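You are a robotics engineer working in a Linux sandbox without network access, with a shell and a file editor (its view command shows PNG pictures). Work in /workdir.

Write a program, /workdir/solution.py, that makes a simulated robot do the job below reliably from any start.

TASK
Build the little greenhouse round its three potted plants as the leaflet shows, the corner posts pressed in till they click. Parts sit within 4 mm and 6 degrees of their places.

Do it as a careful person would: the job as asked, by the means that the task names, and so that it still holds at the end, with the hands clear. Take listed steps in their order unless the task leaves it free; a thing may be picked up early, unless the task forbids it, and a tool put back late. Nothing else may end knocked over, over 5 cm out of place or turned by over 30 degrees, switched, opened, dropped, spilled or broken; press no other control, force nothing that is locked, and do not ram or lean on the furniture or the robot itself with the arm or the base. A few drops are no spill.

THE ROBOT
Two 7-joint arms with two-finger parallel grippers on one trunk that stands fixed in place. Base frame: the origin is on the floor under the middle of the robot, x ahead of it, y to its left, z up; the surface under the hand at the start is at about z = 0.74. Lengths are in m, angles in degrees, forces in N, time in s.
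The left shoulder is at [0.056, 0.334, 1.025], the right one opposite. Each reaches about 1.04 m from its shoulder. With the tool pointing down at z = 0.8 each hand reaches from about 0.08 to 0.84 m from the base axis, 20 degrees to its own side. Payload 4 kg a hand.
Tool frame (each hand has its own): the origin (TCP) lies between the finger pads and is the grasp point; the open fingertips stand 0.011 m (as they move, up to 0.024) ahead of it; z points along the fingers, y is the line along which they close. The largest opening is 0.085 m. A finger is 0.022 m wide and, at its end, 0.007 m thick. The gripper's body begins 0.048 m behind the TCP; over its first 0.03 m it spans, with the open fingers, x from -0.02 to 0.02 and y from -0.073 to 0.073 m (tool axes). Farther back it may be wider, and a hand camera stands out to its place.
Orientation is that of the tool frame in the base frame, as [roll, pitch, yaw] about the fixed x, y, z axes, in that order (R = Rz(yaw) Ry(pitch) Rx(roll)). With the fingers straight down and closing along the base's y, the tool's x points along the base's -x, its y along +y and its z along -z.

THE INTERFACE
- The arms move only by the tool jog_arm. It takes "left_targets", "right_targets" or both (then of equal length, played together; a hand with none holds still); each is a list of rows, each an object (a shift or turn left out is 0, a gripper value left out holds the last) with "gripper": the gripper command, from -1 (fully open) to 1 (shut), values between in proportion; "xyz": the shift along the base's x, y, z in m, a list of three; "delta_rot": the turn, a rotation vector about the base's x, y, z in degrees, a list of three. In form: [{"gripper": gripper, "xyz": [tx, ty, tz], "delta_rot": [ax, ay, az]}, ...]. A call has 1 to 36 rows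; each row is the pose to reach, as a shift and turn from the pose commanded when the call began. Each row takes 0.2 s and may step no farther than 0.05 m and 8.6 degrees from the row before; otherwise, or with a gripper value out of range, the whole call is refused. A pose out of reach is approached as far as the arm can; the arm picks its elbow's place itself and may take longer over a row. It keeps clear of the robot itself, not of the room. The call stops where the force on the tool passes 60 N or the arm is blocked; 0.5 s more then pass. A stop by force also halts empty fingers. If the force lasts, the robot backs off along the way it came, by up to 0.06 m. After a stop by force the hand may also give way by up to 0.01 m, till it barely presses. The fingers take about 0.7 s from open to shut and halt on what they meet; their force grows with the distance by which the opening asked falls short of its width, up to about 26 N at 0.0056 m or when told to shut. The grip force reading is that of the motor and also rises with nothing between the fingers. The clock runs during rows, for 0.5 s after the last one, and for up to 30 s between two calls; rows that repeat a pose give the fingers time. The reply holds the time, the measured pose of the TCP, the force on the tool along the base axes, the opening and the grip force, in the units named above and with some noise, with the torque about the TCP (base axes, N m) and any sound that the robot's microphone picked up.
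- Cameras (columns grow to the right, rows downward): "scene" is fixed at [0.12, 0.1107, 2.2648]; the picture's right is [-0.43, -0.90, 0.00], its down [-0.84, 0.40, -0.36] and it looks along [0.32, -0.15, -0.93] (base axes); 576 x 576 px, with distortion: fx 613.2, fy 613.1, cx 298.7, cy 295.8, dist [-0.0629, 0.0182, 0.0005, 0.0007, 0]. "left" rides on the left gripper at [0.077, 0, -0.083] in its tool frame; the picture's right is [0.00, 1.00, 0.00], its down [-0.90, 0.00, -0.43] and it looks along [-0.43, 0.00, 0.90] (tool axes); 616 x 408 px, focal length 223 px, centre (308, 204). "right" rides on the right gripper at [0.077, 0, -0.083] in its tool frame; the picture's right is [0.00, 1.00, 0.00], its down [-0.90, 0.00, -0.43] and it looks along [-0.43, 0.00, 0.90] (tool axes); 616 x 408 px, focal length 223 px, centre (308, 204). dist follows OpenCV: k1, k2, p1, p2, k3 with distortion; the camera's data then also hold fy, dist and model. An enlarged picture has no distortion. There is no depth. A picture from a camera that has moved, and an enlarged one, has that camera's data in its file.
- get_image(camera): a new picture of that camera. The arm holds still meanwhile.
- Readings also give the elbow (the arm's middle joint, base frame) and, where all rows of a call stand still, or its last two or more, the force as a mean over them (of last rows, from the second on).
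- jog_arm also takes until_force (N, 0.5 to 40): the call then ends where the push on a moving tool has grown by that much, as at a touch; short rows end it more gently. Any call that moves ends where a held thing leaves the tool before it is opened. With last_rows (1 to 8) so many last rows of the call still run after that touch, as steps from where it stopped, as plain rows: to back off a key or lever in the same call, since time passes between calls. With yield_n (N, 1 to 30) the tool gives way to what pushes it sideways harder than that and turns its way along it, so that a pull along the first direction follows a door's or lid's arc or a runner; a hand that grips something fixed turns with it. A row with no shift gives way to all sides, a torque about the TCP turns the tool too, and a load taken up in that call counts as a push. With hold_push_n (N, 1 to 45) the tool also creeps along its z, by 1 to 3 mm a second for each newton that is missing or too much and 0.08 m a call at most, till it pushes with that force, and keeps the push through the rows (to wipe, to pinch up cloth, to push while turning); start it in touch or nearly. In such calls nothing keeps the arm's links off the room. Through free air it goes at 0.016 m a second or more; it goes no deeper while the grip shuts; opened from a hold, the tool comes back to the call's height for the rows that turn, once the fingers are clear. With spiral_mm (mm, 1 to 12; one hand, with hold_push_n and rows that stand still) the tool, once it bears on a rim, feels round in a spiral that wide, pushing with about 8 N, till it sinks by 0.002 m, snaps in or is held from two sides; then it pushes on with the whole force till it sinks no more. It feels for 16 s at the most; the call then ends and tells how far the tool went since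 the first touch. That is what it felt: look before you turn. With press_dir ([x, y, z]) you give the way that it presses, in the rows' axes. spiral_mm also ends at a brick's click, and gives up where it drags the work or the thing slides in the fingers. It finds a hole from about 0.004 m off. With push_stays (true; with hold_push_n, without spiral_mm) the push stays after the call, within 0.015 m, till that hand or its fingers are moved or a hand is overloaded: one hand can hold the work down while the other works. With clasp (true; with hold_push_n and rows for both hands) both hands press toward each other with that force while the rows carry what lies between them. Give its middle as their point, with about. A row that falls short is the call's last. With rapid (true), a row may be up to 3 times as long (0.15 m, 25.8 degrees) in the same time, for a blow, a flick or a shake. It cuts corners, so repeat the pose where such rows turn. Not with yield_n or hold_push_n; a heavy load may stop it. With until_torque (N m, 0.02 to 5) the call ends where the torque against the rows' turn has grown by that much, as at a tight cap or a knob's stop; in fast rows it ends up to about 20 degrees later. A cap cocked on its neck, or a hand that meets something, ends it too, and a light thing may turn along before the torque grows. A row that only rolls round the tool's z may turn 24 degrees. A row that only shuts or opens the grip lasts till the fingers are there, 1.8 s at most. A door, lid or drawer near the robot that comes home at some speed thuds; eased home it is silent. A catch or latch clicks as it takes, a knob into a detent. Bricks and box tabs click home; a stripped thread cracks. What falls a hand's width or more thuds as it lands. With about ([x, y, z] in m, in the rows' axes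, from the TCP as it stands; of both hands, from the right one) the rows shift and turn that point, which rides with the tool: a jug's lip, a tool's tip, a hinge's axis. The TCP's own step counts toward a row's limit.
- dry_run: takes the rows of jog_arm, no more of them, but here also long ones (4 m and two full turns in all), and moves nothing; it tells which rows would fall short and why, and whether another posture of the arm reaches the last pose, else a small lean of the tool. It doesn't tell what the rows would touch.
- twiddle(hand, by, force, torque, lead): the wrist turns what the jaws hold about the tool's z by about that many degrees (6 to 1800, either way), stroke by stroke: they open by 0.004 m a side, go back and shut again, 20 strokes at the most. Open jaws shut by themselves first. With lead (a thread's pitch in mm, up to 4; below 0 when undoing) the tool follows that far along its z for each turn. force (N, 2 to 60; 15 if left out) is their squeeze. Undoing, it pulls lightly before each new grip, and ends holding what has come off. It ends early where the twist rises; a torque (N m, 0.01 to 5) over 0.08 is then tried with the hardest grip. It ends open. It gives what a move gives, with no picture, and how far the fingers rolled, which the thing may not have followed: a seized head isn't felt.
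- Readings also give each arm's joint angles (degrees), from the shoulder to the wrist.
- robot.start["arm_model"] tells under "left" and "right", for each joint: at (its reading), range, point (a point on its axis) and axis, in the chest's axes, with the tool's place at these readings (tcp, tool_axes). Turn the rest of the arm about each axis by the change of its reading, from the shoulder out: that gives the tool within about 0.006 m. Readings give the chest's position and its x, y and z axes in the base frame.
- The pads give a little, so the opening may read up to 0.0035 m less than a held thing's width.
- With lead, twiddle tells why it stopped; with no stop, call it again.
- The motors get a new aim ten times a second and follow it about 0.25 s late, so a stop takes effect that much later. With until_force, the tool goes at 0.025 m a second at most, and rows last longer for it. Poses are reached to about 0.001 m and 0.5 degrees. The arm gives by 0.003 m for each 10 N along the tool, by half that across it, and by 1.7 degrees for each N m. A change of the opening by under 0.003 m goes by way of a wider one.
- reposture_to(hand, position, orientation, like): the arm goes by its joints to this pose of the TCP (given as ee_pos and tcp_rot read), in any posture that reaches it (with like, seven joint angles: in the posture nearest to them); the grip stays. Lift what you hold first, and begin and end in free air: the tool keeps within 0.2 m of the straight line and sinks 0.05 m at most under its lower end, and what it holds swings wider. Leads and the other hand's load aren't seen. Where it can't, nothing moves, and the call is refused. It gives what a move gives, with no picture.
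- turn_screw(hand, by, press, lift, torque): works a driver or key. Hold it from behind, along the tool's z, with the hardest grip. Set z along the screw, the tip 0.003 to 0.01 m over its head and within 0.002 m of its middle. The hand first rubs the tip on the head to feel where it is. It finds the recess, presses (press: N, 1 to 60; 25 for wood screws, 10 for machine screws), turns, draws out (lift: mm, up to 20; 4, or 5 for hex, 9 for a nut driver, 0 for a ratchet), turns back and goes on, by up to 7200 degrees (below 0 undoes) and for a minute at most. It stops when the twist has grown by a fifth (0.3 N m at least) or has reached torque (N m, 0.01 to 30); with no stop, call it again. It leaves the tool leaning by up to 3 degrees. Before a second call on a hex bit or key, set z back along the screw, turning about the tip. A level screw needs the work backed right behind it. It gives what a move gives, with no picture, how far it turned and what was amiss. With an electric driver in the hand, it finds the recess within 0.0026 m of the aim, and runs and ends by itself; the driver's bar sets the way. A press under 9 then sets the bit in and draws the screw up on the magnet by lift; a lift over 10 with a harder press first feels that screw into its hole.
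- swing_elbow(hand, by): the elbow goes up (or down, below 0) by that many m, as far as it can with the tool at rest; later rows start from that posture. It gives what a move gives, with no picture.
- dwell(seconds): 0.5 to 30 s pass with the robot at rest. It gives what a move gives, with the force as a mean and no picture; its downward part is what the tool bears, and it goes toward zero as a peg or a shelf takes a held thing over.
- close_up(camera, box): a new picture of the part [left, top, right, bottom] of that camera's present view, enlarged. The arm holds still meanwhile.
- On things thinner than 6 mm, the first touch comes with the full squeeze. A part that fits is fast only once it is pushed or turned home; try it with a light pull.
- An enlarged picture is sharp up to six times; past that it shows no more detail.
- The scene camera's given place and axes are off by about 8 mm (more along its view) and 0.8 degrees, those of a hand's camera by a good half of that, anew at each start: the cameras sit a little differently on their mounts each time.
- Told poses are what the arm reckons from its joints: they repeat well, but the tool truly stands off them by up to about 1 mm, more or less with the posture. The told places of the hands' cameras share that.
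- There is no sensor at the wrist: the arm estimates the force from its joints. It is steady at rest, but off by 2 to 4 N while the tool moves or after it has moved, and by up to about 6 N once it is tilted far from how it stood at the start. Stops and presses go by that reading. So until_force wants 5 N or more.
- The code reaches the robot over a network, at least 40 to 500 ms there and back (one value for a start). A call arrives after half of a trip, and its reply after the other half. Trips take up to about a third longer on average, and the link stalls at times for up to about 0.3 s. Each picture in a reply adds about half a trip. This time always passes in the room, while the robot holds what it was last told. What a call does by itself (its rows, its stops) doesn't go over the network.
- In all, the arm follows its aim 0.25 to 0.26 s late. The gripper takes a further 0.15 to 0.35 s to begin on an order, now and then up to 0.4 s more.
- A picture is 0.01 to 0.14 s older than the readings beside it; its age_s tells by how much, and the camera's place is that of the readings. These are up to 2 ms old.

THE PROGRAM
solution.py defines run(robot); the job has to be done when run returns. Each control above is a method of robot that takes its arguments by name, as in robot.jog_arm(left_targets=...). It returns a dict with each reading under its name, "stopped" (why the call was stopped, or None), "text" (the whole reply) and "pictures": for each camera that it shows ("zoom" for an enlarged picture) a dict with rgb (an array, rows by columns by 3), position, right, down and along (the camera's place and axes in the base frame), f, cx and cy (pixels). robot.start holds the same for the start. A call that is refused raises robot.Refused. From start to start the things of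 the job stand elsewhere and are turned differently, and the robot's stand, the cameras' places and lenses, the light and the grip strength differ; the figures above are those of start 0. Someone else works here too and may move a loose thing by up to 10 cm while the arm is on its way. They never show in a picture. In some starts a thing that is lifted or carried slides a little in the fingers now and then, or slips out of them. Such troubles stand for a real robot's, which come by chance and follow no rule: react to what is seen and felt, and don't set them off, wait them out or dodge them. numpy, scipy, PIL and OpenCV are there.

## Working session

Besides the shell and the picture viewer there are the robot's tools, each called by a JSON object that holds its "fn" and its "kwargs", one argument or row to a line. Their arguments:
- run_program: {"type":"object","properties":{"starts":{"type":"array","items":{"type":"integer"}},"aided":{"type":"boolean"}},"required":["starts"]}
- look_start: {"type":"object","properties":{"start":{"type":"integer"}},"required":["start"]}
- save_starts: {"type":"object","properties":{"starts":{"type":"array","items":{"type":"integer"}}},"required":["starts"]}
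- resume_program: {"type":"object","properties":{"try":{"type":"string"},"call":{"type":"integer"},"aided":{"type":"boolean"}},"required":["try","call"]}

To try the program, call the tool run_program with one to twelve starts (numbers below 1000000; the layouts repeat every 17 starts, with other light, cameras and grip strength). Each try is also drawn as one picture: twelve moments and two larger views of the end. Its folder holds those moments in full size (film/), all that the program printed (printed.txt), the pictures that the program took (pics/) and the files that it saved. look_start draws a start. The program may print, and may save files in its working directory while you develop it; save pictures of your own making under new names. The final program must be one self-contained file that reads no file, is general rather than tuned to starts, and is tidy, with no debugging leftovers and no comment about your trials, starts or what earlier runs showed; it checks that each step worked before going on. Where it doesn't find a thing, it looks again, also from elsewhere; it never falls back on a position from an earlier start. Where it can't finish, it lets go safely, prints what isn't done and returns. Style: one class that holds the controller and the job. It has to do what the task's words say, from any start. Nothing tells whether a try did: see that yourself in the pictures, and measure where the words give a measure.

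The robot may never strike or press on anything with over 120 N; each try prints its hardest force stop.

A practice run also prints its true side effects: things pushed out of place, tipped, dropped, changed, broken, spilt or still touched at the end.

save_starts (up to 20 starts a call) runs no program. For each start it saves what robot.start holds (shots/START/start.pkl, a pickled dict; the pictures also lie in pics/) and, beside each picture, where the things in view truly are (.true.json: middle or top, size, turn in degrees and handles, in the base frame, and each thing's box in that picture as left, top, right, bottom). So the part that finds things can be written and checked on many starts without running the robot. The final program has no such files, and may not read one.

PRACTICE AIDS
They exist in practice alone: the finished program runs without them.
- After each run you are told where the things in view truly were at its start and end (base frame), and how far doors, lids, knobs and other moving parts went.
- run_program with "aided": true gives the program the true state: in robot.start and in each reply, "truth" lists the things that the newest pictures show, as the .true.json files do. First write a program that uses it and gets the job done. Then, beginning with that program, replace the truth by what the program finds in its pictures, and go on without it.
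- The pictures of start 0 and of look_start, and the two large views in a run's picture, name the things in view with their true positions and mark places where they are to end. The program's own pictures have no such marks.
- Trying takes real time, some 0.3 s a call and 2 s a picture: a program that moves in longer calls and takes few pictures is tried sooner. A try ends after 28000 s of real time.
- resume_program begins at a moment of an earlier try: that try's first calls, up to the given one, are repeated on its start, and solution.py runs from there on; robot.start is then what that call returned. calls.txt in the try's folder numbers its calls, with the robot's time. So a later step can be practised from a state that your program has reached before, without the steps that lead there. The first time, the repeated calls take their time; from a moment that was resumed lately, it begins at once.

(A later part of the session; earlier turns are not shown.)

View /workdir/v/m0.png

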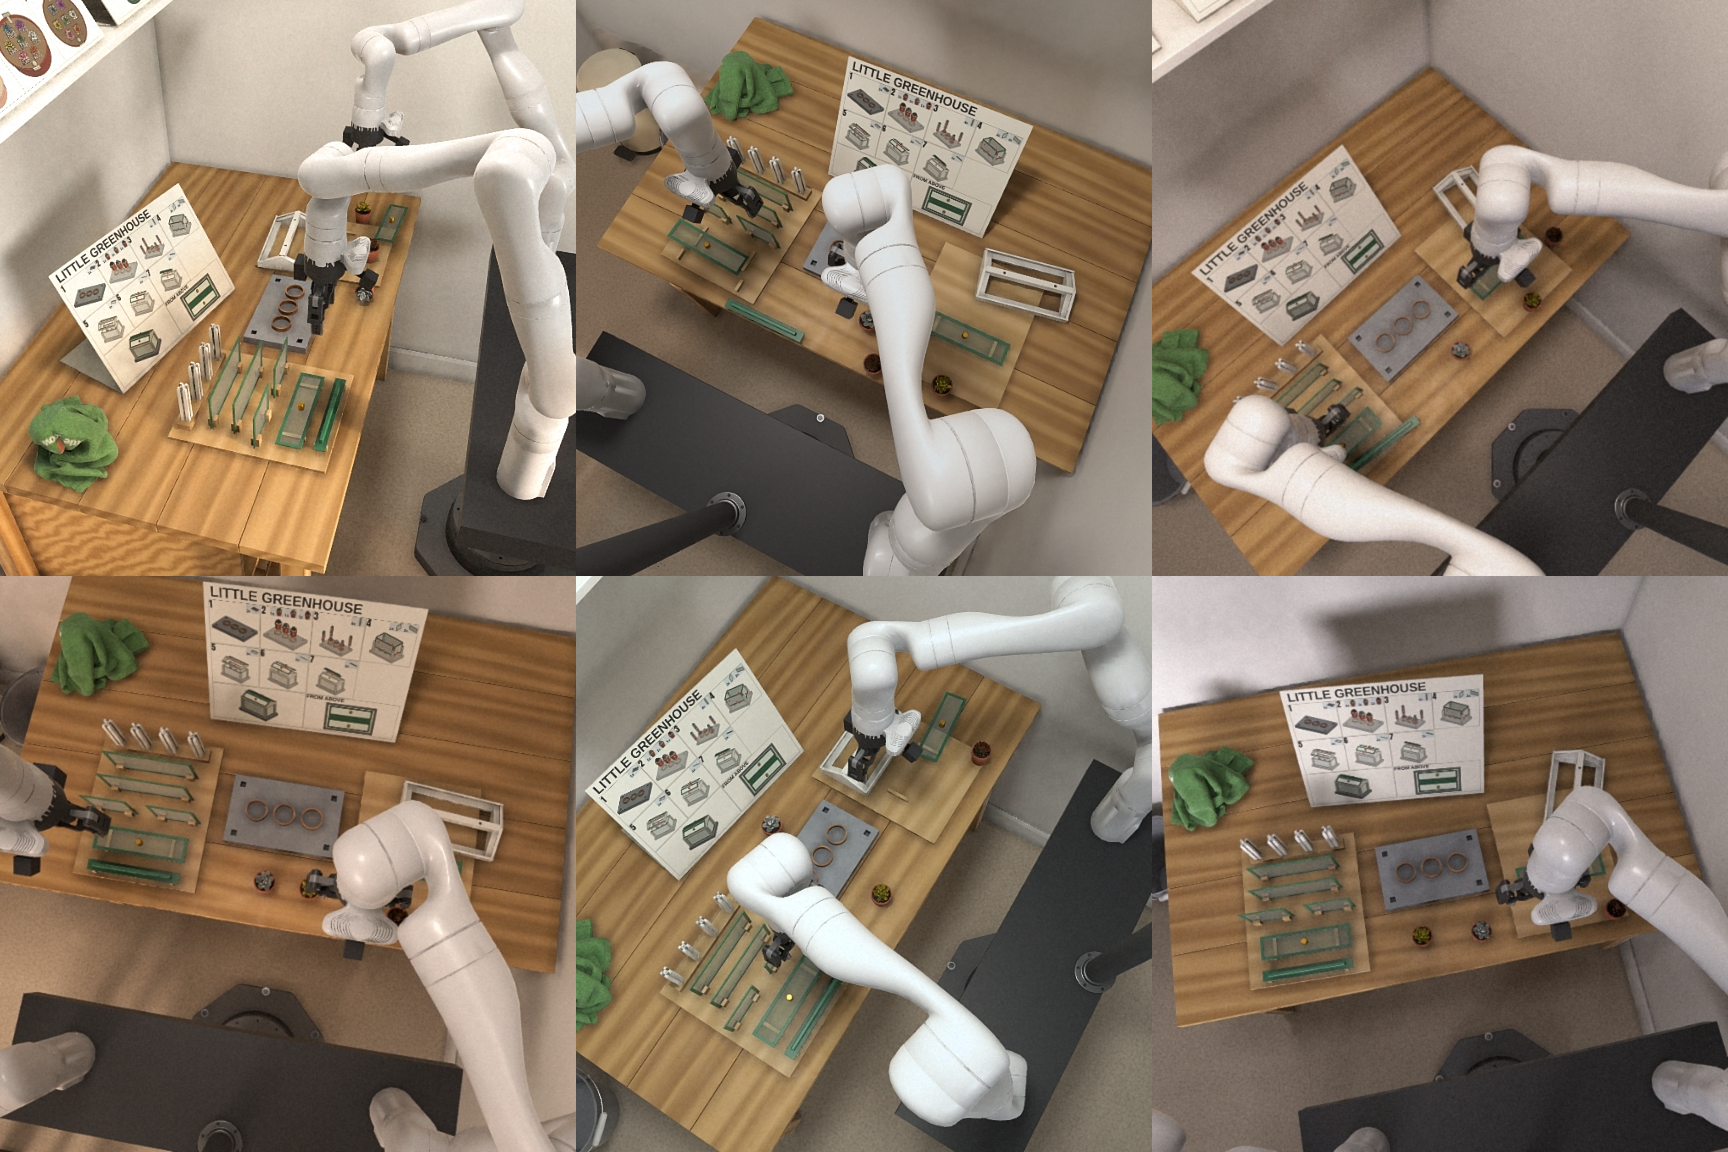

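View /workdir/v/m1.png

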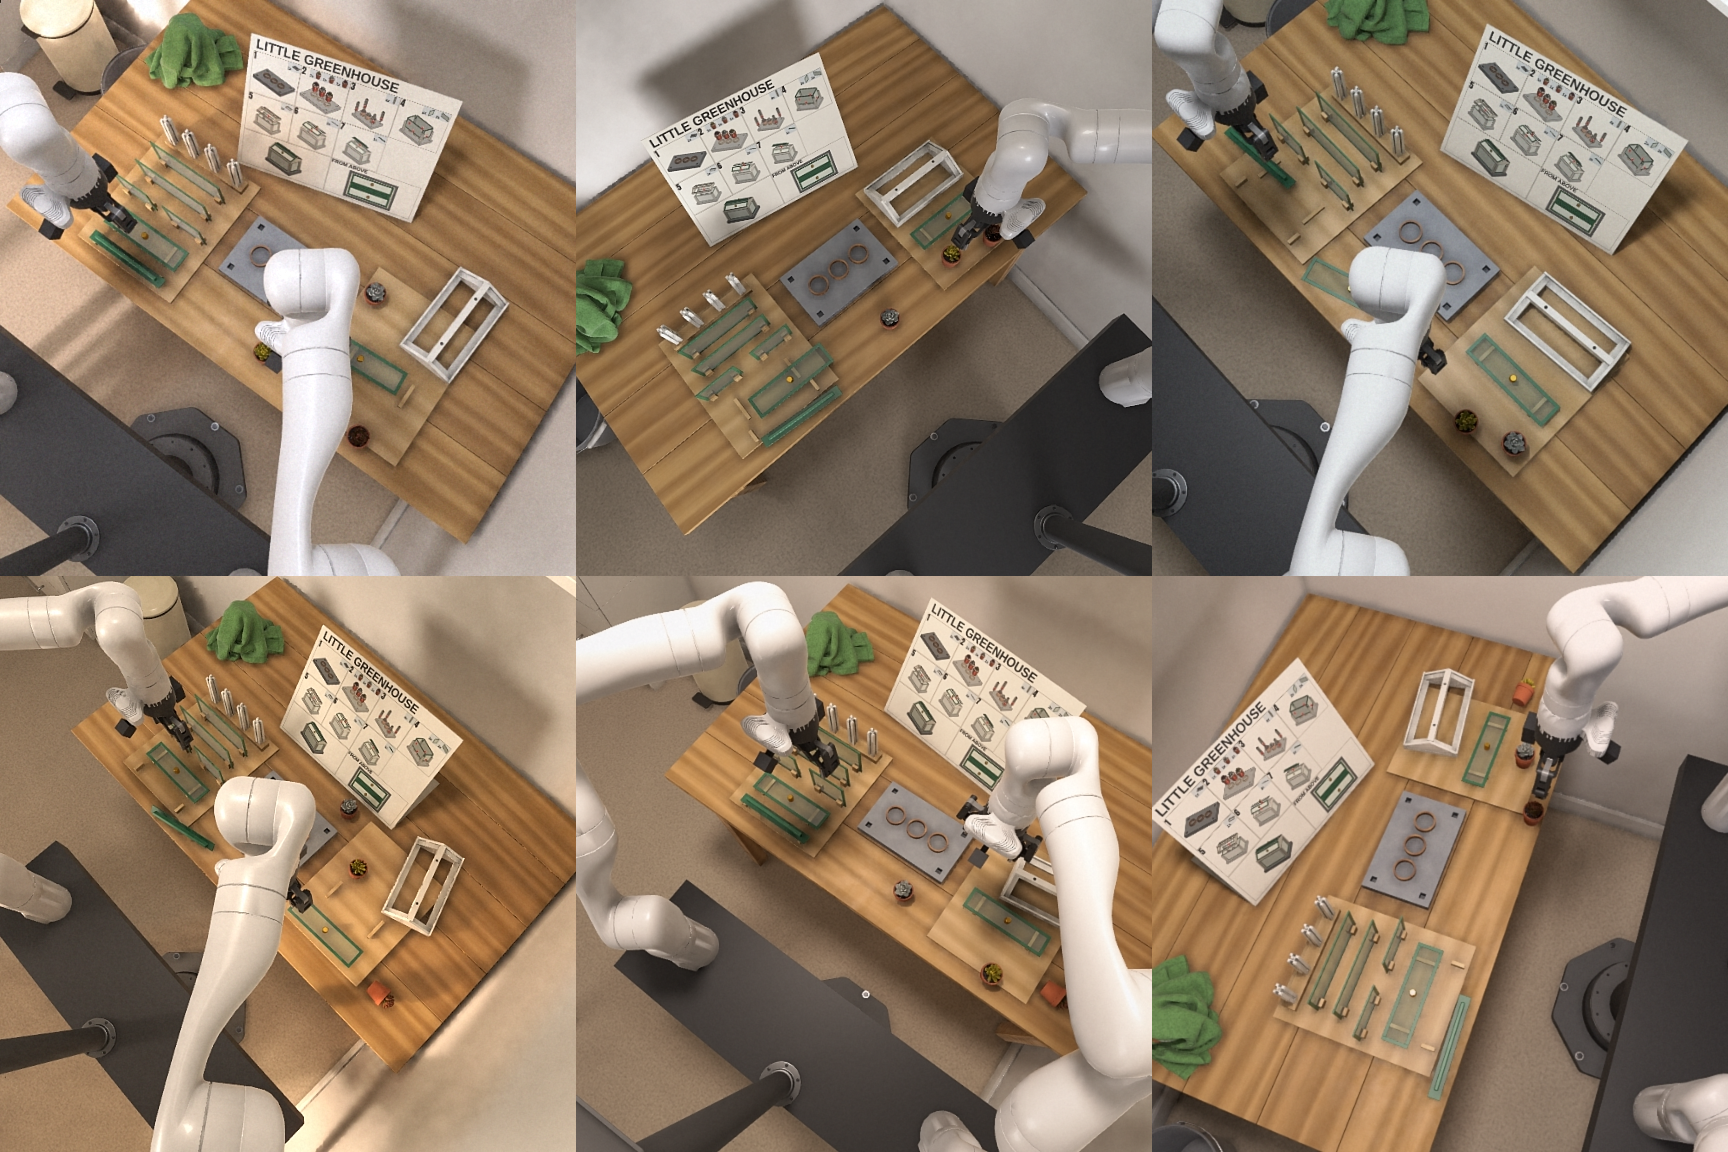

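View /workdir/v/m2.png

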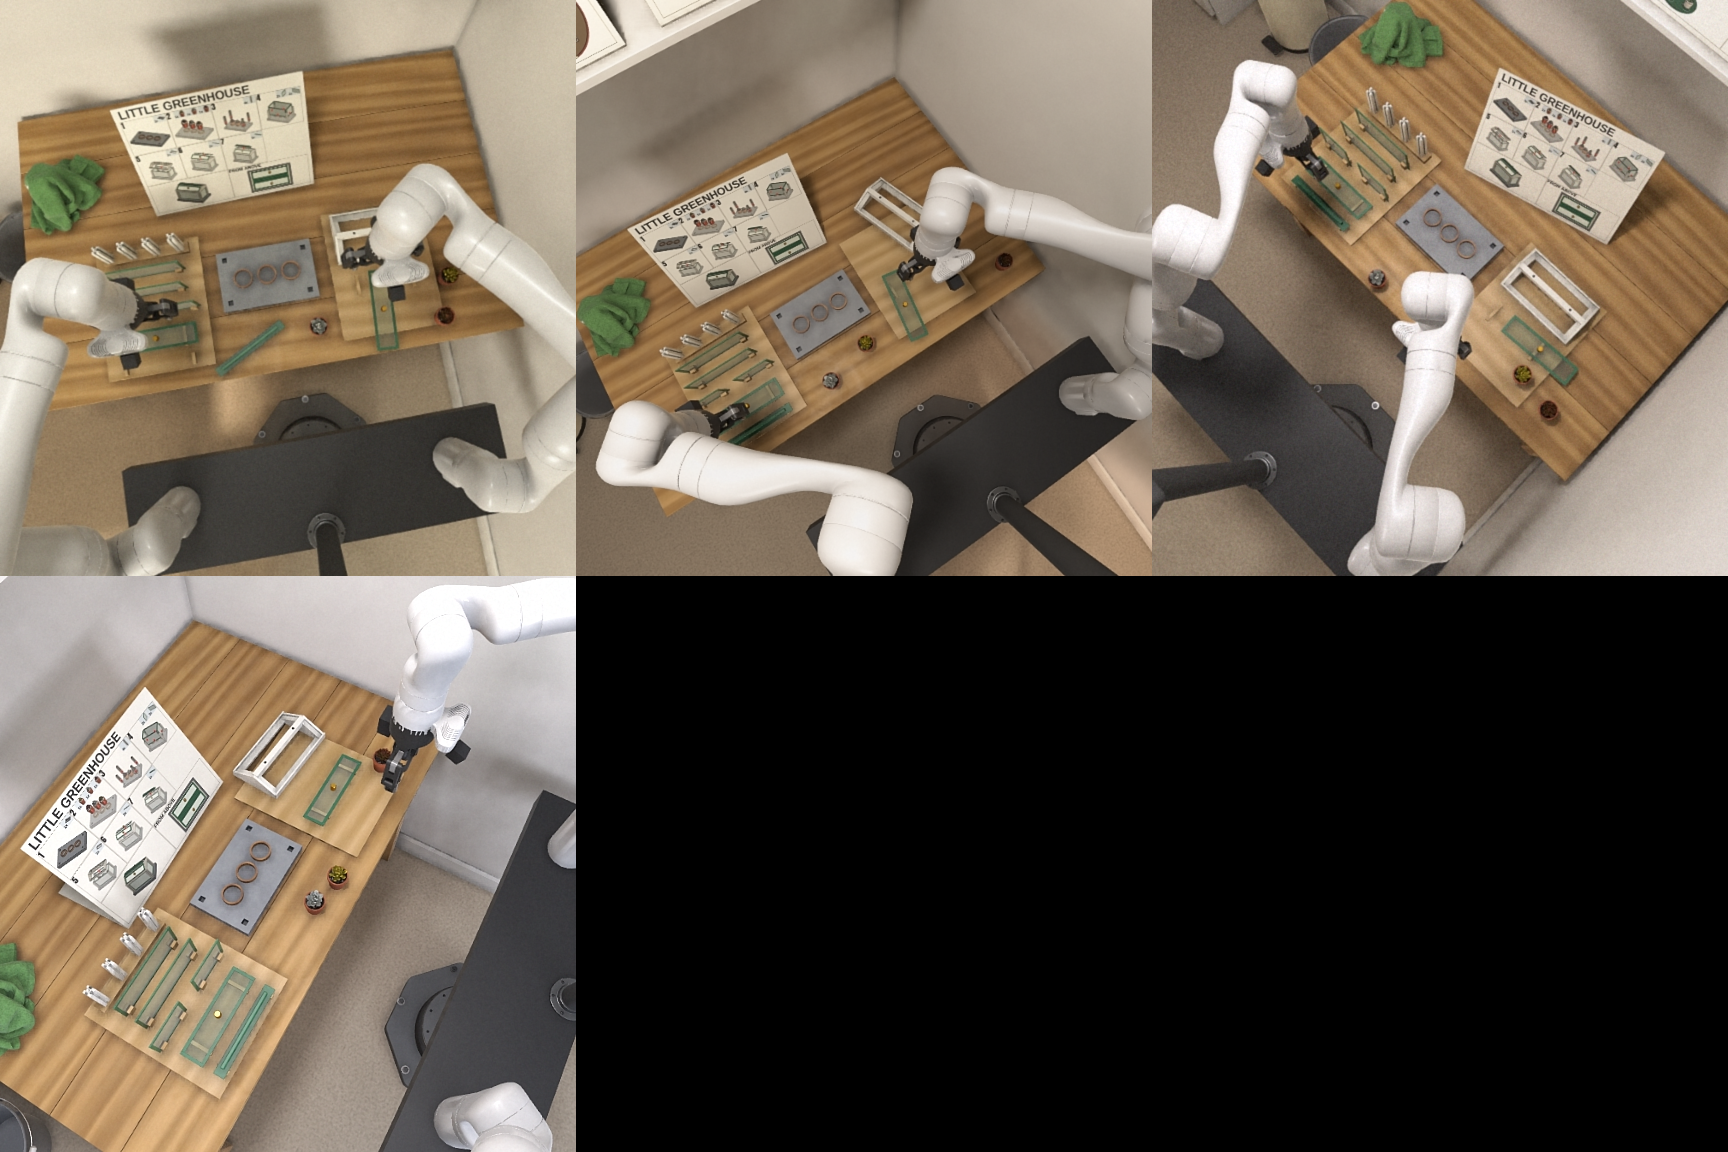

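```bash
cd /workdir && python3 -c "
import json,pickle
for i in range(17):
    T={}
    for c in ['scene','left','right']:
        for t in json.load(open(f'/workdir/shots/{i}/pics/000_{c}.true.json'))['things']:
            T[(t['name'],tuple(t['centre']))]=t
    s=pickle.load(open(f'shots/{i}/start.pkl','rb'))
    print('---',i, len(T),'L',s['left_ee_pos'],'R',s['right_ee_pos'],'chest',s['chest position'],'cam',s['pictures']['scene']['position'],s['pictures']['scene']['f'])
    seen=set()
    out=[]
    for t in T.values():
        n=t['name']
        if n in('corner post','long wall pane','short wall pane'):
            if n in seen and t['tilt']<2: continue
            seen.add(n)
            if n!='corner post' and t['tilt']<2: continue
        out.append(f\"{n.replace('potted ','').replace('greenhouse ','')[:10]}({t['centre'][0]},{t['centre'][1]},{t['centre'][2]},{t['yaw']:.0f},t{t['tilt']})\")
    print('  ',' '.join(out))
"
```

```text
--- 0 16 L [0.3101, 0.573, 1.0804] R [0.5551, -0.2921, 0.988] chest [-0.0001, -0.0001, 1.0248] cam [0.12   0.1107 2.2648] 613.2
   ruby house(0.561,-0.459,0.773,-71,t0) white ghos(0.486,-0.224,0.783,-126,t0) golden sed(0.528,-0.099,0.774,-64,t0) roof frame(0.779,-0.366,0.771,-38,t0) roof pane(0.552,0.322,0.766,-85,t0) roof pane(0.61,-0.305,0.766,-90,t0) ridge cap(0.49,0.053,0.754,-88,t0) corner pos(0.777,0.376,0.809,-90,t0) roof board(0.645,-0.305,0.748,-90,t0)
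--- 1 16 L [0.4805, 0.2539, 1.011] R [0.4961, -0.2214, 1.0275] chest [0.0, 0.0001, 1.0249] cam [0.2597 1.2651 1.9277] 737.9
   ruby house(0.475,-0.277,0.782,-129,t0) white ghos(0.46,-0.128,0.762,-142,t80) golden sed(0.53,-0.454,0.774,-144,t0) roof frame(0.694,-0.282,0.771,93,t0) roof pane(0.515,0.28,0.766,-90,t0) roof pane(0.448,-0.466,0.756,87,t4) ridge cap(0.452,0.28,0.765,-90,t0) corner pos(0.733,0.37,0.809,-90,t0) pane board(0.595,0.28,0.755,-90,t0)
--- 2 16 L [0.4965, 0.2221, 0.9966] R [0.4489, -0.1012, 1.0411] chest [-0.0, -0.0, 1.0247] cam [ 0.1932 -0.2293  1.9101] 508.3
   ruby house(0.362,-0.147,0.773,16,t0) white ghos(0.446,-0.096,0.774,68,t0) golden sed(0.382,-0.3,0.783,3,t0) roof frame(0.686,-0.388,0.77,-79,t4) roof pane(0.45,0.337,0.764,86,t4) roof pane(0.51,-0.305,0.766,-90,t0) ridge cap(0.349,0.127,0.754,-90,t0) corner pos(0.685,0.379,0.809,-93,t0) pane board(0.543,0.296,0.755,-93,t0)
--- 3 16 L [0.5157, 0.3567, 1.0135] R [0.5357, -0.0923, 1.0235] chest [-0.0001, -0.0001, 1.0249] cam [0.3499 0.1775 1.8685] 460.0
   ruby house(0.525,-0.358,0.773,-78,t0) white ghos(0.48,0.029,0.774,-93,t0) golden sed(0.443,-0.183,0.783,104,t0) roof frame(0.734,-0.276,0.771,169,t0) roof pane(0.515,0.38,0.766,-90,t0) roof pane(0.56,-0.205,0.766,-90,t0) ridge cap(0.451,0.312,0.765,-98,t2) corner pos(0.733,0.47,0.809,-90,t0) pane board(0.595,0.38,0.755,-90,t0)
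--- 4 16 L [0.4666, 0.2792, 1.0883] R [0.4308, -0.1611, 1.0837] chest [-0.0, -0.0002, 1.0248] cam [ 0.3134 -0.0908  1.8682] 533.7
   ruby house(0.443,-0.279,0.782,128,t0) white ghos(0.474,0.0,0.774,48,t0) golden sed(0.474,-0.094,0.774,6,t0) roof frame(0.672,-0.366,0.771,85,t0) roof pane(0.515,0.28,0.766,-90,t0) roof pane(0.56,-0.305,0.766,-90,t0) ridge cap(0.452,0.28,0.765,-90,t0) corner pos(0.733,0.37,0.809,-90,t0) pane board(0.595,0.28,0.755,-90,t0)
--- 5 16 L [0.4588, 0.2916, 1.0489] R [0.538, -0.0782, 0.9895] chest [-0.0002, -0.0001, 1.0247] cam [0.2133 0.4319 2.1307] 650.5
   ruby house(0.395,-0.315,0.782,17,t0) white ghos(0.707,0.084,0.774,-55,t0) golden sed(0.416,0.095,0.774,-33,t0) roof frame(0.635,-0.205,0.771,-90,t0) roof pane(0.465,0.38,0.766,-90,t0) roof pane(0.514,-0.348,0.759,97,t6) ridge cap(0.402,0.38,0.765,-90,t0) corner pos(0.683,0.47,0.809,-90,t0) roof board(0.545,-0.205,0.748,-90,t0)
--- 6 16 L [0.3377, 0.7155, 0.9838] R [0.4536, -0.0748, 1.0817] chest [-0.0, 0.0002, 1.0247] cam [0.2663 0.101  1.9971] 555.3
   ruby house(0.445,-0.296,0.782,-118,t0) white ghos(0.457,0.005,0.774,49,t0) golden sed(0.473,0.135,0.774,-119,t0) roof frame(0.734,-0.283,0.771,159,t0) roof pane(0.514,0.393,0.766,-92,t0) roof pane(0.56,-0.205,0.766,-90,t0) ridge cap(0.451,0.395,0.765,-92,t0) corner pos(0.735,0.475,0.809,-92,t0) roof board(0.595,-0.205,0.748,-90,t0)
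--- 7 16 L [0.4828, 0.2496, 1.0141] R [0.5224, -0.1501, 1.0033] chest [0.0002, -0.0001, 1.0246] cam [ 0.393  -0.2256  1.8966] 550.7
   ruby house(0.434,-0.336,0.782,-23,t0) white ghos(0.694,-0.202,0.783,91,t0) golden sed(0.462,-0.086,0.774,149,t0) roof frame(0.744,-0.375,0.771,176,t0) roof pane(0.515,0.28,0.766,-90,t0) roof pane(0.567,-0.254,0.765,94,t4) ridge cap(0.452,0.28,0.765,-90,t0) corner pos(0.733,0.37,0.809,-90,t0) pane board(0.595,0.28,0.755,-90,t0)
--- 8 16 L [0.3045, 0.579, 1.0898] R [0.4894, -0.2367, 0.987] chest [-0.0, 0.0001, 1.0246] cam [0.303  0.1822 1.9169] 521.1
   ruby house(0.502,-0.345,0.782,-66,t0) white ghos(0.506,-0.027,0.774,95,t0) golden sed(0.526,-0.233,0.783,-5,t0) roof frame(0.735,-0.305,0.771,-90,t0) roof pane(0.545,0.23,0.765,88,t4) roof pane(0.61,-0.305,0.766,-90,t0) ridge cap(0.468,0.259,0.754,-95,t0) corner pos(0.783,0.37,0.809,-90,t0) roof board(0.645,-0.305,0.748,-90,t0)
--- 9 16 L [0.4772, 0.2604, 1.0746] R [0.4305, -0.1612, 1.0734] chest [-0.0, 0.0001, 1.0247] cam [ 0.3059 -0.3468  2.1625] 737.9
   ruby house(0.478,-0.119,0.773,-173,t0) white ghos(0.471,-0.391,0.783,117,t0) golden sed(0.436,-0.301,0.783,-2,t0) roof frame(0.704,-0.314,0.771,94,t0) roof pane(0.461,0.044,0.749,-72,t0) roof pane(0.56,-0.305,0.766,-90,t0) ridge cap(0.516,0.387,0.759,93,t4) corner pos(0.733,0.37,0.809,-91,t0) pane board(0.593,0.283,0.755,-91,t0)
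--- 10 16 L [0.5318, 0.3317, 0.9885] R [0.4503, -0.0937, 1.0912] chest [-0.0, -0.0, 1.0249] cam [ 0.3434 -0.2536  1.8371] 458.7
   ruby house(0.485,-0.389,0.762,167,t80) white ghos(0.759,-0.013,0.774,-166,t0) golden sed(0.659,-0.141,0.783,-75,t0) roof frame(0.752,-0.281,0.771,-162,t0) roof pane(0.515,0.38,0.766,-90,t0) roof pane(0.499,-0.19,0.758,-88,t0) ridge cap(0.422,0.253,0.751,-77,t49) corner pos(0.733,0.47,0.809,-90,t0) pane board(0.595,0.38,0.755,-90,t0)
--- 11 16 L [0.4647, 0.2828, 1.0435] R [0.5376, -0.0793, 1.0087] chest [0.0, -0.0, 1.0249] cam [ 0.1636 -0.0894  1.7964] 471.0
   ruby house(0.431,-0.379,0.762,-4,t80) white ghos(0.429,0.024,0.774,-146,t0) golden sed(0.385,-0.234,0.783,43,t0) roof frame(0.626,-0.263,0.771,97,t0) roof pane(0.465,0.38,0.766,-90,t0) roof pane(0.51,-0.205,0.766,-90,t0) ridge cap(0.402,0.38,0.765,-90,t0) corner pos(0.683,0.47,0.809,-90,t0) roof board(0.545,-0.205,0.748,-90,t0)
--- 12 16 L [0.3759, 0.682, 1.0146] R [0.4473, -0.1056, 1.0517] chest [-0.0001, -0.0001, 1.0247] cam [0.4068 0.4552 1.9288] 585.4
   ruby house(0.46,-0.173,0.773,149,t0) white ghos(0.52,-0.302,0.783,54,t0) golden sed(0.576,-0.489,0.762,173,t80) roof frame(0.747,-0.362,0.771,98,t0) roof pane(0.565,0.28,0.766,-90,t0) roof pane(0.61,-0.305,0.766,-90,t0) ridge cap(0.464,0.348,0.754,-88,t0) corner pos(0.783,0.37,0.809,-90,t0) slate base(0.675,-0.015,0.756,-90,t0)
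--- 13 16 L [0.474, 0.2658, 1.0346] R [0.5097, -0.1884, 1.0209] chest [-0.0, 0.0001, 1.0248] cam [ 0.3332 -0.0068  1.8655] 461.1
   ruby house(0.395,-0.374,0.782,140,t0) white ghos(0.425,-0.068,0.774,-116,t0) golden sed(0.493,-0.408,0.774,-2,t0) roof frame(0.635,-0.255,0.771,-90,t0) roof pane(0.465,0.33,0.766,-90,t0) roof pane(0.441,-0.236,0.758,176,t0) ridge cap(0.403,0.106,0.754,-62,t0) corner pos(0.683,0.42,0.809,-90,t0) roof board(0.545,-0.255,0.748,-90,t0)
--- 14 16 L [0.4647, 0.4205, 1.0391] R [0.5293, -0.1233, 1.006] chest [0.0, 0.0001, 1.0249] cam [0.3383 0.1316 1.8947] 421.0
   ruby house(0.465,-0.379,0.773,-62,t0) white ghos(0.449,0.205,0.774,138,t0) golden sed(0.483,0.074,0.774,-26,t0) roof frame(0.758,-0.207,0.771,-161,t0) roof pane(0.515,0.43,0.766,-90,t0) roof pane(0.516,-0.076,0.764,171,t4) ridge cap(0.452,0.43,0.765,-90,t0) corner pos(0.733,0.52,0.809,-90,t0) roof board(0.607,-0.143,0.748,-91,t0)
--- 15 16 L [0.5109, 0.3637, 1.0126] R [0.4456, -0.1137, 1.0607] chest [-0.0001, 0.0, 1.0248] cam [ 0.3046 -0.2645  2.234 ] 621.1
   ruby house(0.524,-0.389,0.773,114,t0) white ghos(0.464,0.127,0.774,85,t0) golden sed(0.541,-0.289,0.783,-114,t0) roof frame(0.735,-0.205,0.771,-90,t0) roof pane(0.565,0.38,0.766,-90,t0) roof pane(0.619,-0.278,0.766,93,t0) ridge cap(0.502,0.38,0.765,-90,t0) corner pos(0.783,0.47,0.809,-90,t0) pane board(0.645,0.38,0.755,-90,t0)
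--- 16 16 L [0.3437, 0.7072, 1.0252] R [0.4446, -0.1185, 1.0745] chest [-0.0001, -0.0001, 1.0249] cam [0.3159 0.4732 1.9086] 565.7
   ruby house(0.539,-0.323,0.782,-170,t0) white ghos(0.509,0.076,0.774,127,t0) golden sed(0.493,0.0,0.774,-98,t0) roof frame(0.773,-0.233,0.771,-94,t0) roof pane(0.565,0.38,0.766,-90,t0) roof pane(0.61,-0.205,0.766,-90,t0) ridge cap(0.502,0.38,0.765,-90,t0) corner pos(0.783,0.47,0.809,-90,t0) roof board(0.645,-0.205,0.748,-90,t0)
```

```bash
cd /workdir && cat > solution.py <<'EOF'
import numpy as np
def run(robot):
    for box in ([195,0,435,180],[205,10,325,100],[315,20,435,110],[205,70,325,160],[290,80,410,170],[210,180,360,300],[60,130,240,330],[350,180,510,300]):
        r=robot.close_up(camera="scene",box=box)
        p=r["pictures"]["zoom"]
        print({k:(v if k!='rgb' else v.shape) for k,v in p.items()})
    print(r["text"])
    print(list(r.keys()))
    for t in r.get("truth",[]): print(t)
EOF
```

```text
(no output)
```

{"fn": "run_program", "kwargs": {
  "starts": [4],
  "aided": true
}}

```text
start 4: the program ran to its end; ended at 5 s after 8 calls; force stops 0; side effects: none; picture: runs/002_start4/film.png
truly, at the start (base frame, m): potted ruby houseleek middle [0.443, -0.279, 0.782], turned 128.0 degrees; potted white ghost plant middle [0.474, 0.0, 0.774], turned 48.0 degrees; potted golden sedum middle [0.474, -0.094, 0.774], turned 6.0 degrees; long wall pane middle [0.629, 0.28, 0.795], turned -90.0 degrees; long wall pane middle [0.679, 0.28, 0.795], turned -90.0 degrees; short wall pane middle [0.579, 0.35, 0.795], turned -90.0 degrees; short wall pane middle [0.579, 0.21, 0.795], turned -90.0 degrees; roof frame middle [0.672, -0.366, 0.771], turned 85.0 degrees; roof pane middle [0.515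, 0.28, 0.766], turned -90.0 degrees; roof pane middle [0.56, -0.305, 0.766], turned -90.0 degrees; ridge cap middle [0.452, 0.28, 0.765], turned -90.0 degrees; corner post middle [0.733, 0.37, 0.809], turned -90.0 degrees; corner post middle [0.733, 0.31, 0.809], turned -90.0 degrees; corner post middle [0.733, 0.25, 0.809], turned -90.0 degrees; corner post middle [0.733, 0.19, 0.809], turned -90.0 degrees; greenhouse pane board middle [0.595, 0.28, 0.755], turned -90.0 degrees
truly, at the end (base frame, m): potted ruby houseleek middle [0.443, -0.279, 0.782], turned 128.0 degrees; potted white ghost plant middle [0.474, 0.0, 0.774], turned 48.0 degrees; potted golden sedum middle [0.474, -0.094, 0.774], turned 6.0 degrees; long wall pane middle [0.629, 0.28, 0.795], turned -90.0 degrees; long wall pane middle [0.679, 0.28, 0.795], turned -90.0 degrees; short wall pane middle [0.579, 0.35, 0.795], turned -90.0 degrees; short wall pane middle [0.579, 0.21, 0.795], turned -90.0 degrees; roof frame middle [0.672, -0.366, 0.771], turned 85.0 degrees; roof pane middle [0.515, 0.28, 0.766], turned -90.0 degrees; roof pane middle [0.56, -0.305, 0.766], turned -90.0 degrees; ridge cap middle [0.452, 0.28, 0.765], turned -90.0 degrees; corner post middle [0.733, 0.37, 0.809], turned -90.0 degrees; corner post middle [0.733, 0.31, 0.809], turned -90.0 degrees; corner post middle [0.733, 0.25, 0.809], turned -90.0 degrees; corner post middle [0.733, 0.19, 0.809], turned -90.0 degrees; greenhouse pane board middle [0.595, 0.28, 0.755], turned -90.0 degrees
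cy': 488.4, 'age_s': 0.035, 'rgb': (576, 576, 3)}
3.54 times; it has an f, cx and cy of its own
['stopped', 'text', '3.54 times; it has an f, cx and cy of its own', 'truth', 'pictures']
{'name': 'potted ruby houseleek', 'centre': [0.443, -0.279, 0.782], 'size': [0.046, 0.046, 0.066], 'yaw': 128.0, 'tilt': 0, 'foot_top_z': [0.749, 0.815]}
{'name': 'potted white ghost plant', 'centre': [0.474, 0.0, 0.774], 'size': [0.046, 0.046, 0.067], 'yaw': 48.0, 'tilt': 0, 'foot_top_z': [0.74, 0.807]}
{'name': 'potted golden sedum', 'centre': [0.474, -0.094, 0.774], 'size': [0.046, 0.046, 0.068], 'yaw': 6.0, 'tilt': 0, 'foot_top_z': [0.74, 0.808]}
{'name': 'long wall pane', 'centre': [0.629, 0.28, 0.795], 'size': [0.189, 0.003, 0.093], 'yaw': -90.0, 'tilt': 1, 'foot_top_z': [0.749, 0.842]}
{'name': 'long wall pane', 'centre': [0.679, 0.28, 0.795], 'size': [0.189, 0.003, 0.093], 'yaw': -90.0, 'tilt': 1, 'foot_top_z': [0.749, 0.842]}
{'name': 'short wall pane', 'centre': [0.579, 0.35, 0.795], 'size': [0.099, 0.003, 0.093], 'yaw': -90.0, 'tilt': 1, 'foot_top_z': [0.749, 0.842]}
{'name': 'short wall pane', 'centre': [0.579, 0.21, 0.795], 'size': [0.099, 0.003, 0.093], 'yaw': -90.0, 'tilt': 1, 'foot_top_z': [0.749, 0.842]}
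{'name': 'roof frame', 'centre': [0.672, -0.366, 0.771], 'size': [0.218, 0.128, 0.044], 'yaw': 85.0, 'tilt': 0, 'foot_top_z': [0.749, 0.793]}
{'name': 'roof pane', 'centre': [0.515, 0.28, 0.766], 'size': [0.203, 0.054, 0.018], 'yaw': -90.0, 'tilt': 0, 'foot_top_z': [0.757, 0.775]}
{'name': 'roof pane', 'centre': [0.56, -0.305, 0.766], 'size': [0.203, 0.054, 0.018], 'yaw': -90.0, 'tilt': 0, 'foot_top_z': [0.757, 0.775]}
{'name': 'ridge cap', 'centre': [0.452, 0.28, 0.765], 'size': [0.2, 0.024, 0.029], 'yaw': -90.0, 'tilt': 0, 'foot_top_z': [0.751, 0.78]}
{'name': 'corner post', 'centre': [0.733, 0.37, 0.809], 'size': [0.018, 0.018, 0.116], 'yaw': -90.0, 'tilt': 0, 'foot_top_z': [0.751, 0.867]}
{'name': 'corner post', 'centre': [0.733, 0.31, 0.809], 'size': [0.018, 0.018, 0.116], 'yaw': -90.0, 'tilt': 0, 'foot_top_z': [0.751, 0.867]}
{'name': 'corner post', 'centre': [0.733, 0.25, 0.809], 'size': [0.018, 0.018, 0.116], 'yaw': -90.0, 'tilt': 0, 'foot_top_z': [0.751, 0.867]}
{'name': 'corner post', 'centre': [0.733, 0.19, 0.809], 'size': [0.018, 0.018, 0.116], 'yaw': -90.0, 'tilt': 0, 'foot_top_z': [0.751, 0.867]}
{'name': 'greenhouse pane board', 'centre': [0.595, 0.28, 0.755], 'size': [0.27, 0.33, 0.031], 'yaw': -90.0, 'tilt': 0, 'foot_top_z': [0.74, 0.771]}
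```

```bash
cd /workdir && ls runs/002_start4 runs/002_start4/* && head -3 runs/002_start4/printed.txt && python3 -c "
from PIL import Image
import glob
fs=sorted(glob.glob('runs/002_start4/pics/*zoom*.png'))
print(fs)
M=Image.new('RGB',(576*2,576*2))
for j,f in enumerate(fs[1:5]): M.paste(Image.open(f),(576*(j%2),576*(j//2)))
M.save('v/a.png')
M=Image.new('RGB',(576*3,576))
for j,f in enumerate(fs[5:8]): M.paste(Image.open(f),(576*j,0))
M.save('v/b.png')
"
```

```text
runs/002_start4/calls.txt
runs/002_start4/film.png
runs/002_start4/printed.txt
runs/002_start4/solution.py

runs/002_start4:
calls.txt
film
film.png
pics
printed.txt
solution.py

runs/002_start4/film:
00_0s.png
01_0s.png
02_0s.png
03_0s.png
04_0s.png
05_0s.png
06_5s.png
07_5s.png
08_5s.png
09_5s.png
10_5s.png
11_5s.png

runs/002_start4/pics:
000_left.json
000_left.png
000_right.json
000_right.png
000_scene.json
000_scene.png
001_zoom.json
001_zoom.png
002_zoom.json
002_zoom.png
003_zoom.json
003_zoom.png
004_zoom.json
004_zoom.png
005_zoom.json
005_zoom.png
006_zoom.json
006_zoom.png
007_zoom.json
007_zoom.png
008_zoom.json
008_zoom.png
{'position': array([ 0.3134, -0.0908,  1.8682]), 'right': array([ 0.1546, -0.988 ,  0.    ]), 'down': array([-0.9719, -0.1521, -0.1797]), 'along': array([ 0.1775,  0.0278, -0.9837]), 'f': 1253.3, 'cx': 249.1, 'cy': 733.4, 'age_s': 0.053, 'rgb': (576, 576, 3)}
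{'position': array([ 0.3134, -0.0908,  1.8682]), 'right': array([ 0.1546, -0.988 ,  0.    ]), 'down': array([-0.9719, -0.1521, -0.1797]), 'along': array([ 0.1775,  0.0278, -0.9837]), 'f': 2512.8, 'cx': 450.5, 'cy': 1439.5, 'age_s': 0.044, 'rgb': (576, 576, 3)}
{'position': array([ 0.3134, -0.0908,  1.8682]), 'right': array([ 0.1546, -0.988 ,  0.    ]), 'down': array([-0.9719, -0.1521, -0.1797]), 'along': array([ 0.1775,  0.0278, -0.9837]), 'f': 2509.2, 'cx': -77.2, 'cy': 1389.9, 'age_s': 0.043, 'rgb': (576, 576, 3)}
['runs/002_start4/pics/001_zoom.png', 'runs/002_start4/pics/002_zoom.png', 'runs/002_start4/pics/003_zoom.png', 'runs/002_start4/pics/004_zoom.png', 'runs/002_start4/pics/005_zoom.png', 'runs/002_start4/pics/006_zoom.png', 'runs/002_start4/pics/007_zoom.png', 'runs/002_start4/pics/008_zoom.png']
```

View /workdir/v/a.png

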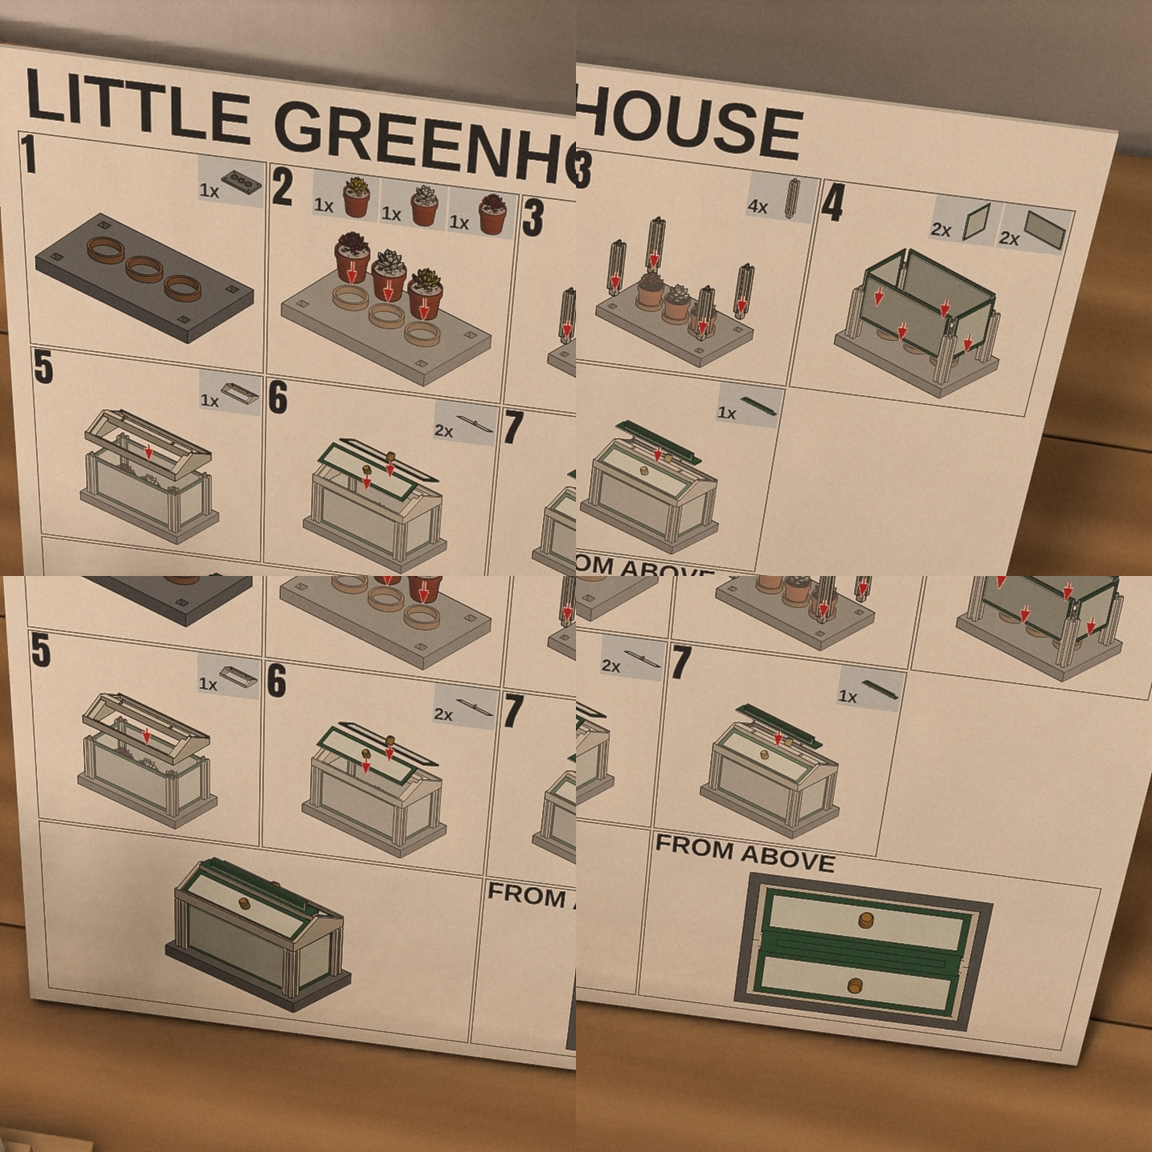

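View /workdir/v/b.png

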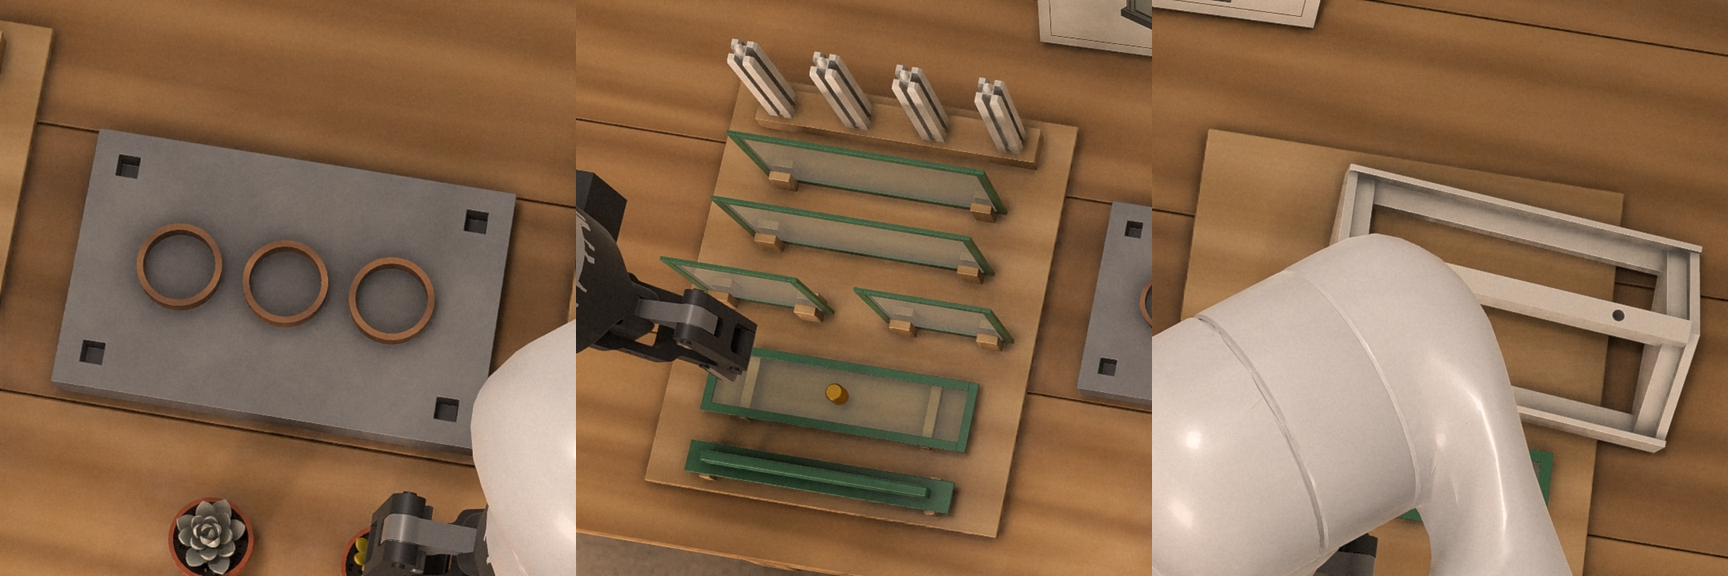

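```bash
cd /workdir && cat > devlib.py <<'EOF'
import numpy as np, cv2, pickle
from scipy.spatial.transform import Rotation as Rot
DOWN=np.diag([-1.,1.,-1.])
def Rz(a): return Rot.from_euler('z',a,degrees=True).as_matrix()
def Ry(a): return Rot.from_euler('y',a,degrees=True).as_matrix()
def Rx(a): return Rot.from_euler('x',a,degrees=True).as_matrix()
CAMP=np.array([0.077,0,-0.083]); CAMA=np.array([-0.43,0,0.903])
class Dev:
    def __init__(s,robot):
        s.r=robot; s.last=robot.start; s.cmd={}; s.grip={'left':-1,'right':-1}; s.pics={}
        for h in ('left','right'): s.cmd[h]=s.pose(h)
    def pose(s,h):
        return np.array(s.last[h+'_ee_pos']),Rot.from_euler('xyz',s.last[h+'_tcp_rot'],degrees=True).as_matrix()
    def move(s,h,p=None,R=None,grip=None,step=0.04,hold=0,**kw):
        p0,R0=s.cmd[h]
        p=p0 if p is None else np.array(p,float); R=R0 if R is None else R
        rv=Rot.from_matrix(R@R0.T).as_rotvec(degrees=True)
        n=int(max(1,np.ceil(np.linalg.norm(p-p0)/step),np.ceil(np.linalg.norm(rv)/8)))
        if grip is not None: s.grip[h]=grip
        rows=[{'xyz':((p-p0)*k/n).tolist(),'delta_rot':(rv*k/n).tolist(),'gripper':s.grip[h]} for k in range(1,n+1)]
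        rows+=[rows[-1]]*hold
        s.last=s.r.jog_arm(**{h+'_targets':rows},**kw)
        s.cmd[h]=(p,R)
        q,Q=s.pose(h)
        if s.last['stopped'] or kw: s.cmd[h]=(q,R)
        print(h,'to',p.round(4),'err',((q-p)*1000).round(1),Rot.from_matrix(Q@R.T).as_rotvec(degrees=True).round(2),'F',s.last[h+'_wrist_force'],'gap',s.last[h+'_finger_gap'],s.last['stopped'],list(s.last['pictures']))
        return s.last
    def aim(s,h,target,R,dist,off=0):
        a=R@Ry(off)@CAMA
        return s.move(h,np.array(target)-a*dist-R@CAMP,R,hold=1)
    def zoom(s,h,target,half,name):
        p,R=s.pose(h); c=p+R@CAMP
        d=R.T@(np.array(target)-c); z=d@CAMA
        u=308+223*d[1]/z; v=204+223*(d@np.array([-0.903,0,-0.43]))/z
        w=223*half/z; w=max(w,51); hh=w*408/616
        box=[int(max(0,u-w)),int(max(0,v-hh)),int(min(616,u+w)),int(min(408,v+hh))]
        r=s.r.close_up(camera=h,box=box); P=r['pictures']['zoom']
        cv2.imwrite(name+'.png',P['rgb'][:,:,::-1]); P=dict(P); P['tool']=(p,R); s.pics[name]=P
        print(name,box,P['rgb'].shape,P['f'])
    def save(s): pickle.dump(s.pics,open('pics.pkl','wb'))
EOF
cat > t_body.py <<'EOF'
def run(robot):
    d=Dev(robot)
    L='left';R_='right'
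    d.move(R_,[0.45,-0.35,1.05],DOWN)
    print(d.last['text'])
    # posts
    d.aim(L,[0.733,0.25,0.865],DOWN@Ry(25),0.17); d.zoom(L,[0.733,0.25,0.865],0.02,'post_top')
    d.aim(L,[0.733,0.25,0.84],DOWN@Ry(-10),0.22); d.zoom(L,[0.733,0.25,0.865],0.02,'post_top2')
    d.zoom(L,[0.70,0.28,0.80],0.13,'rack1')
    d.move(L,[0.55,0.3,1.0],DOWN)
    d.aim(L,[0.515,0.28,0.77],DOWN@Ry(25),0.20); d.zoom(L,[0.49,0.28,0.77],0.12,'roofpane_top')
    d.aim(L,[0.452,0.28,0.77],DOWN@Ry(-25),0.19); d.zoom(L,[0.452,0.28,0.77],0.12,'cap_side'); d.zoom(L,[0.452,0.21,0.77],0.04,'cap_side2')
    d.move(L,[0.5,0.4,1.0],DOWN)
    d.aim(L,[0.47,0.35,0.77],Rz(-90)@DOWN@Ry(-30),0.19); d.zoom(L,[0.47,0.37,0.77],0.06,'cap_end')
    d.aim(L,[0.70,0.37,0.80],Rz(-90)@DOWN@Ry(-30),0.22); d.zoom(L,[0.70,0.37,0.80],0.11,'rack_end')
    d.move(L,[0.5,0.45,1.05],DOWN)
    d.aim(R_,[0.672,-0.366,0.77],DOWN@Ry(25),0.22); d.zoom(R_,[0.672,-0.366,0.77],0.13,'frame_top')
    d.aim(R_,[0.672,-0.366,0.77],DOWN@Ry(-25),0.22); d.zoom(R_,[0.672,-0.366,0.77],0.13,'frame_side'); d.zoom(R_,[0.672,-0.28,0.77],0.06,'frame_side2')
    d.aim(R_,[0.672,-0.46,0.77],Rz(85)@DOWN@Ry(-30),0.20); d.zoom(R_,[0.663,-0.46,0.77],0.08,'frame_end')
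    d.move(R_,[0.55,-0.3,1.0],DOWN)
    d.aim(R_,[0.625,-0.015,0.756],DOWN@Ry(25),0.22); d.zoom(R_,[0.625,-0.015,0.756],0.14,'base_top'); d.zoom(R_,[0.57,-0.115,0.756],0.02,'base_hole')
    d.aim(R_,[0.474,-0.05,0.775],DOWN@Ry(-35),0.19); d.zoom(R_,[0.474,-0.05,0.775],0.09,'pots');d.zoom(R_,[0.57,-0.015,0.756],0.13,'base_side')
    d.save()
EOF
cat devlib.py t_body.py > solution.py
```

```text
(no output)
```

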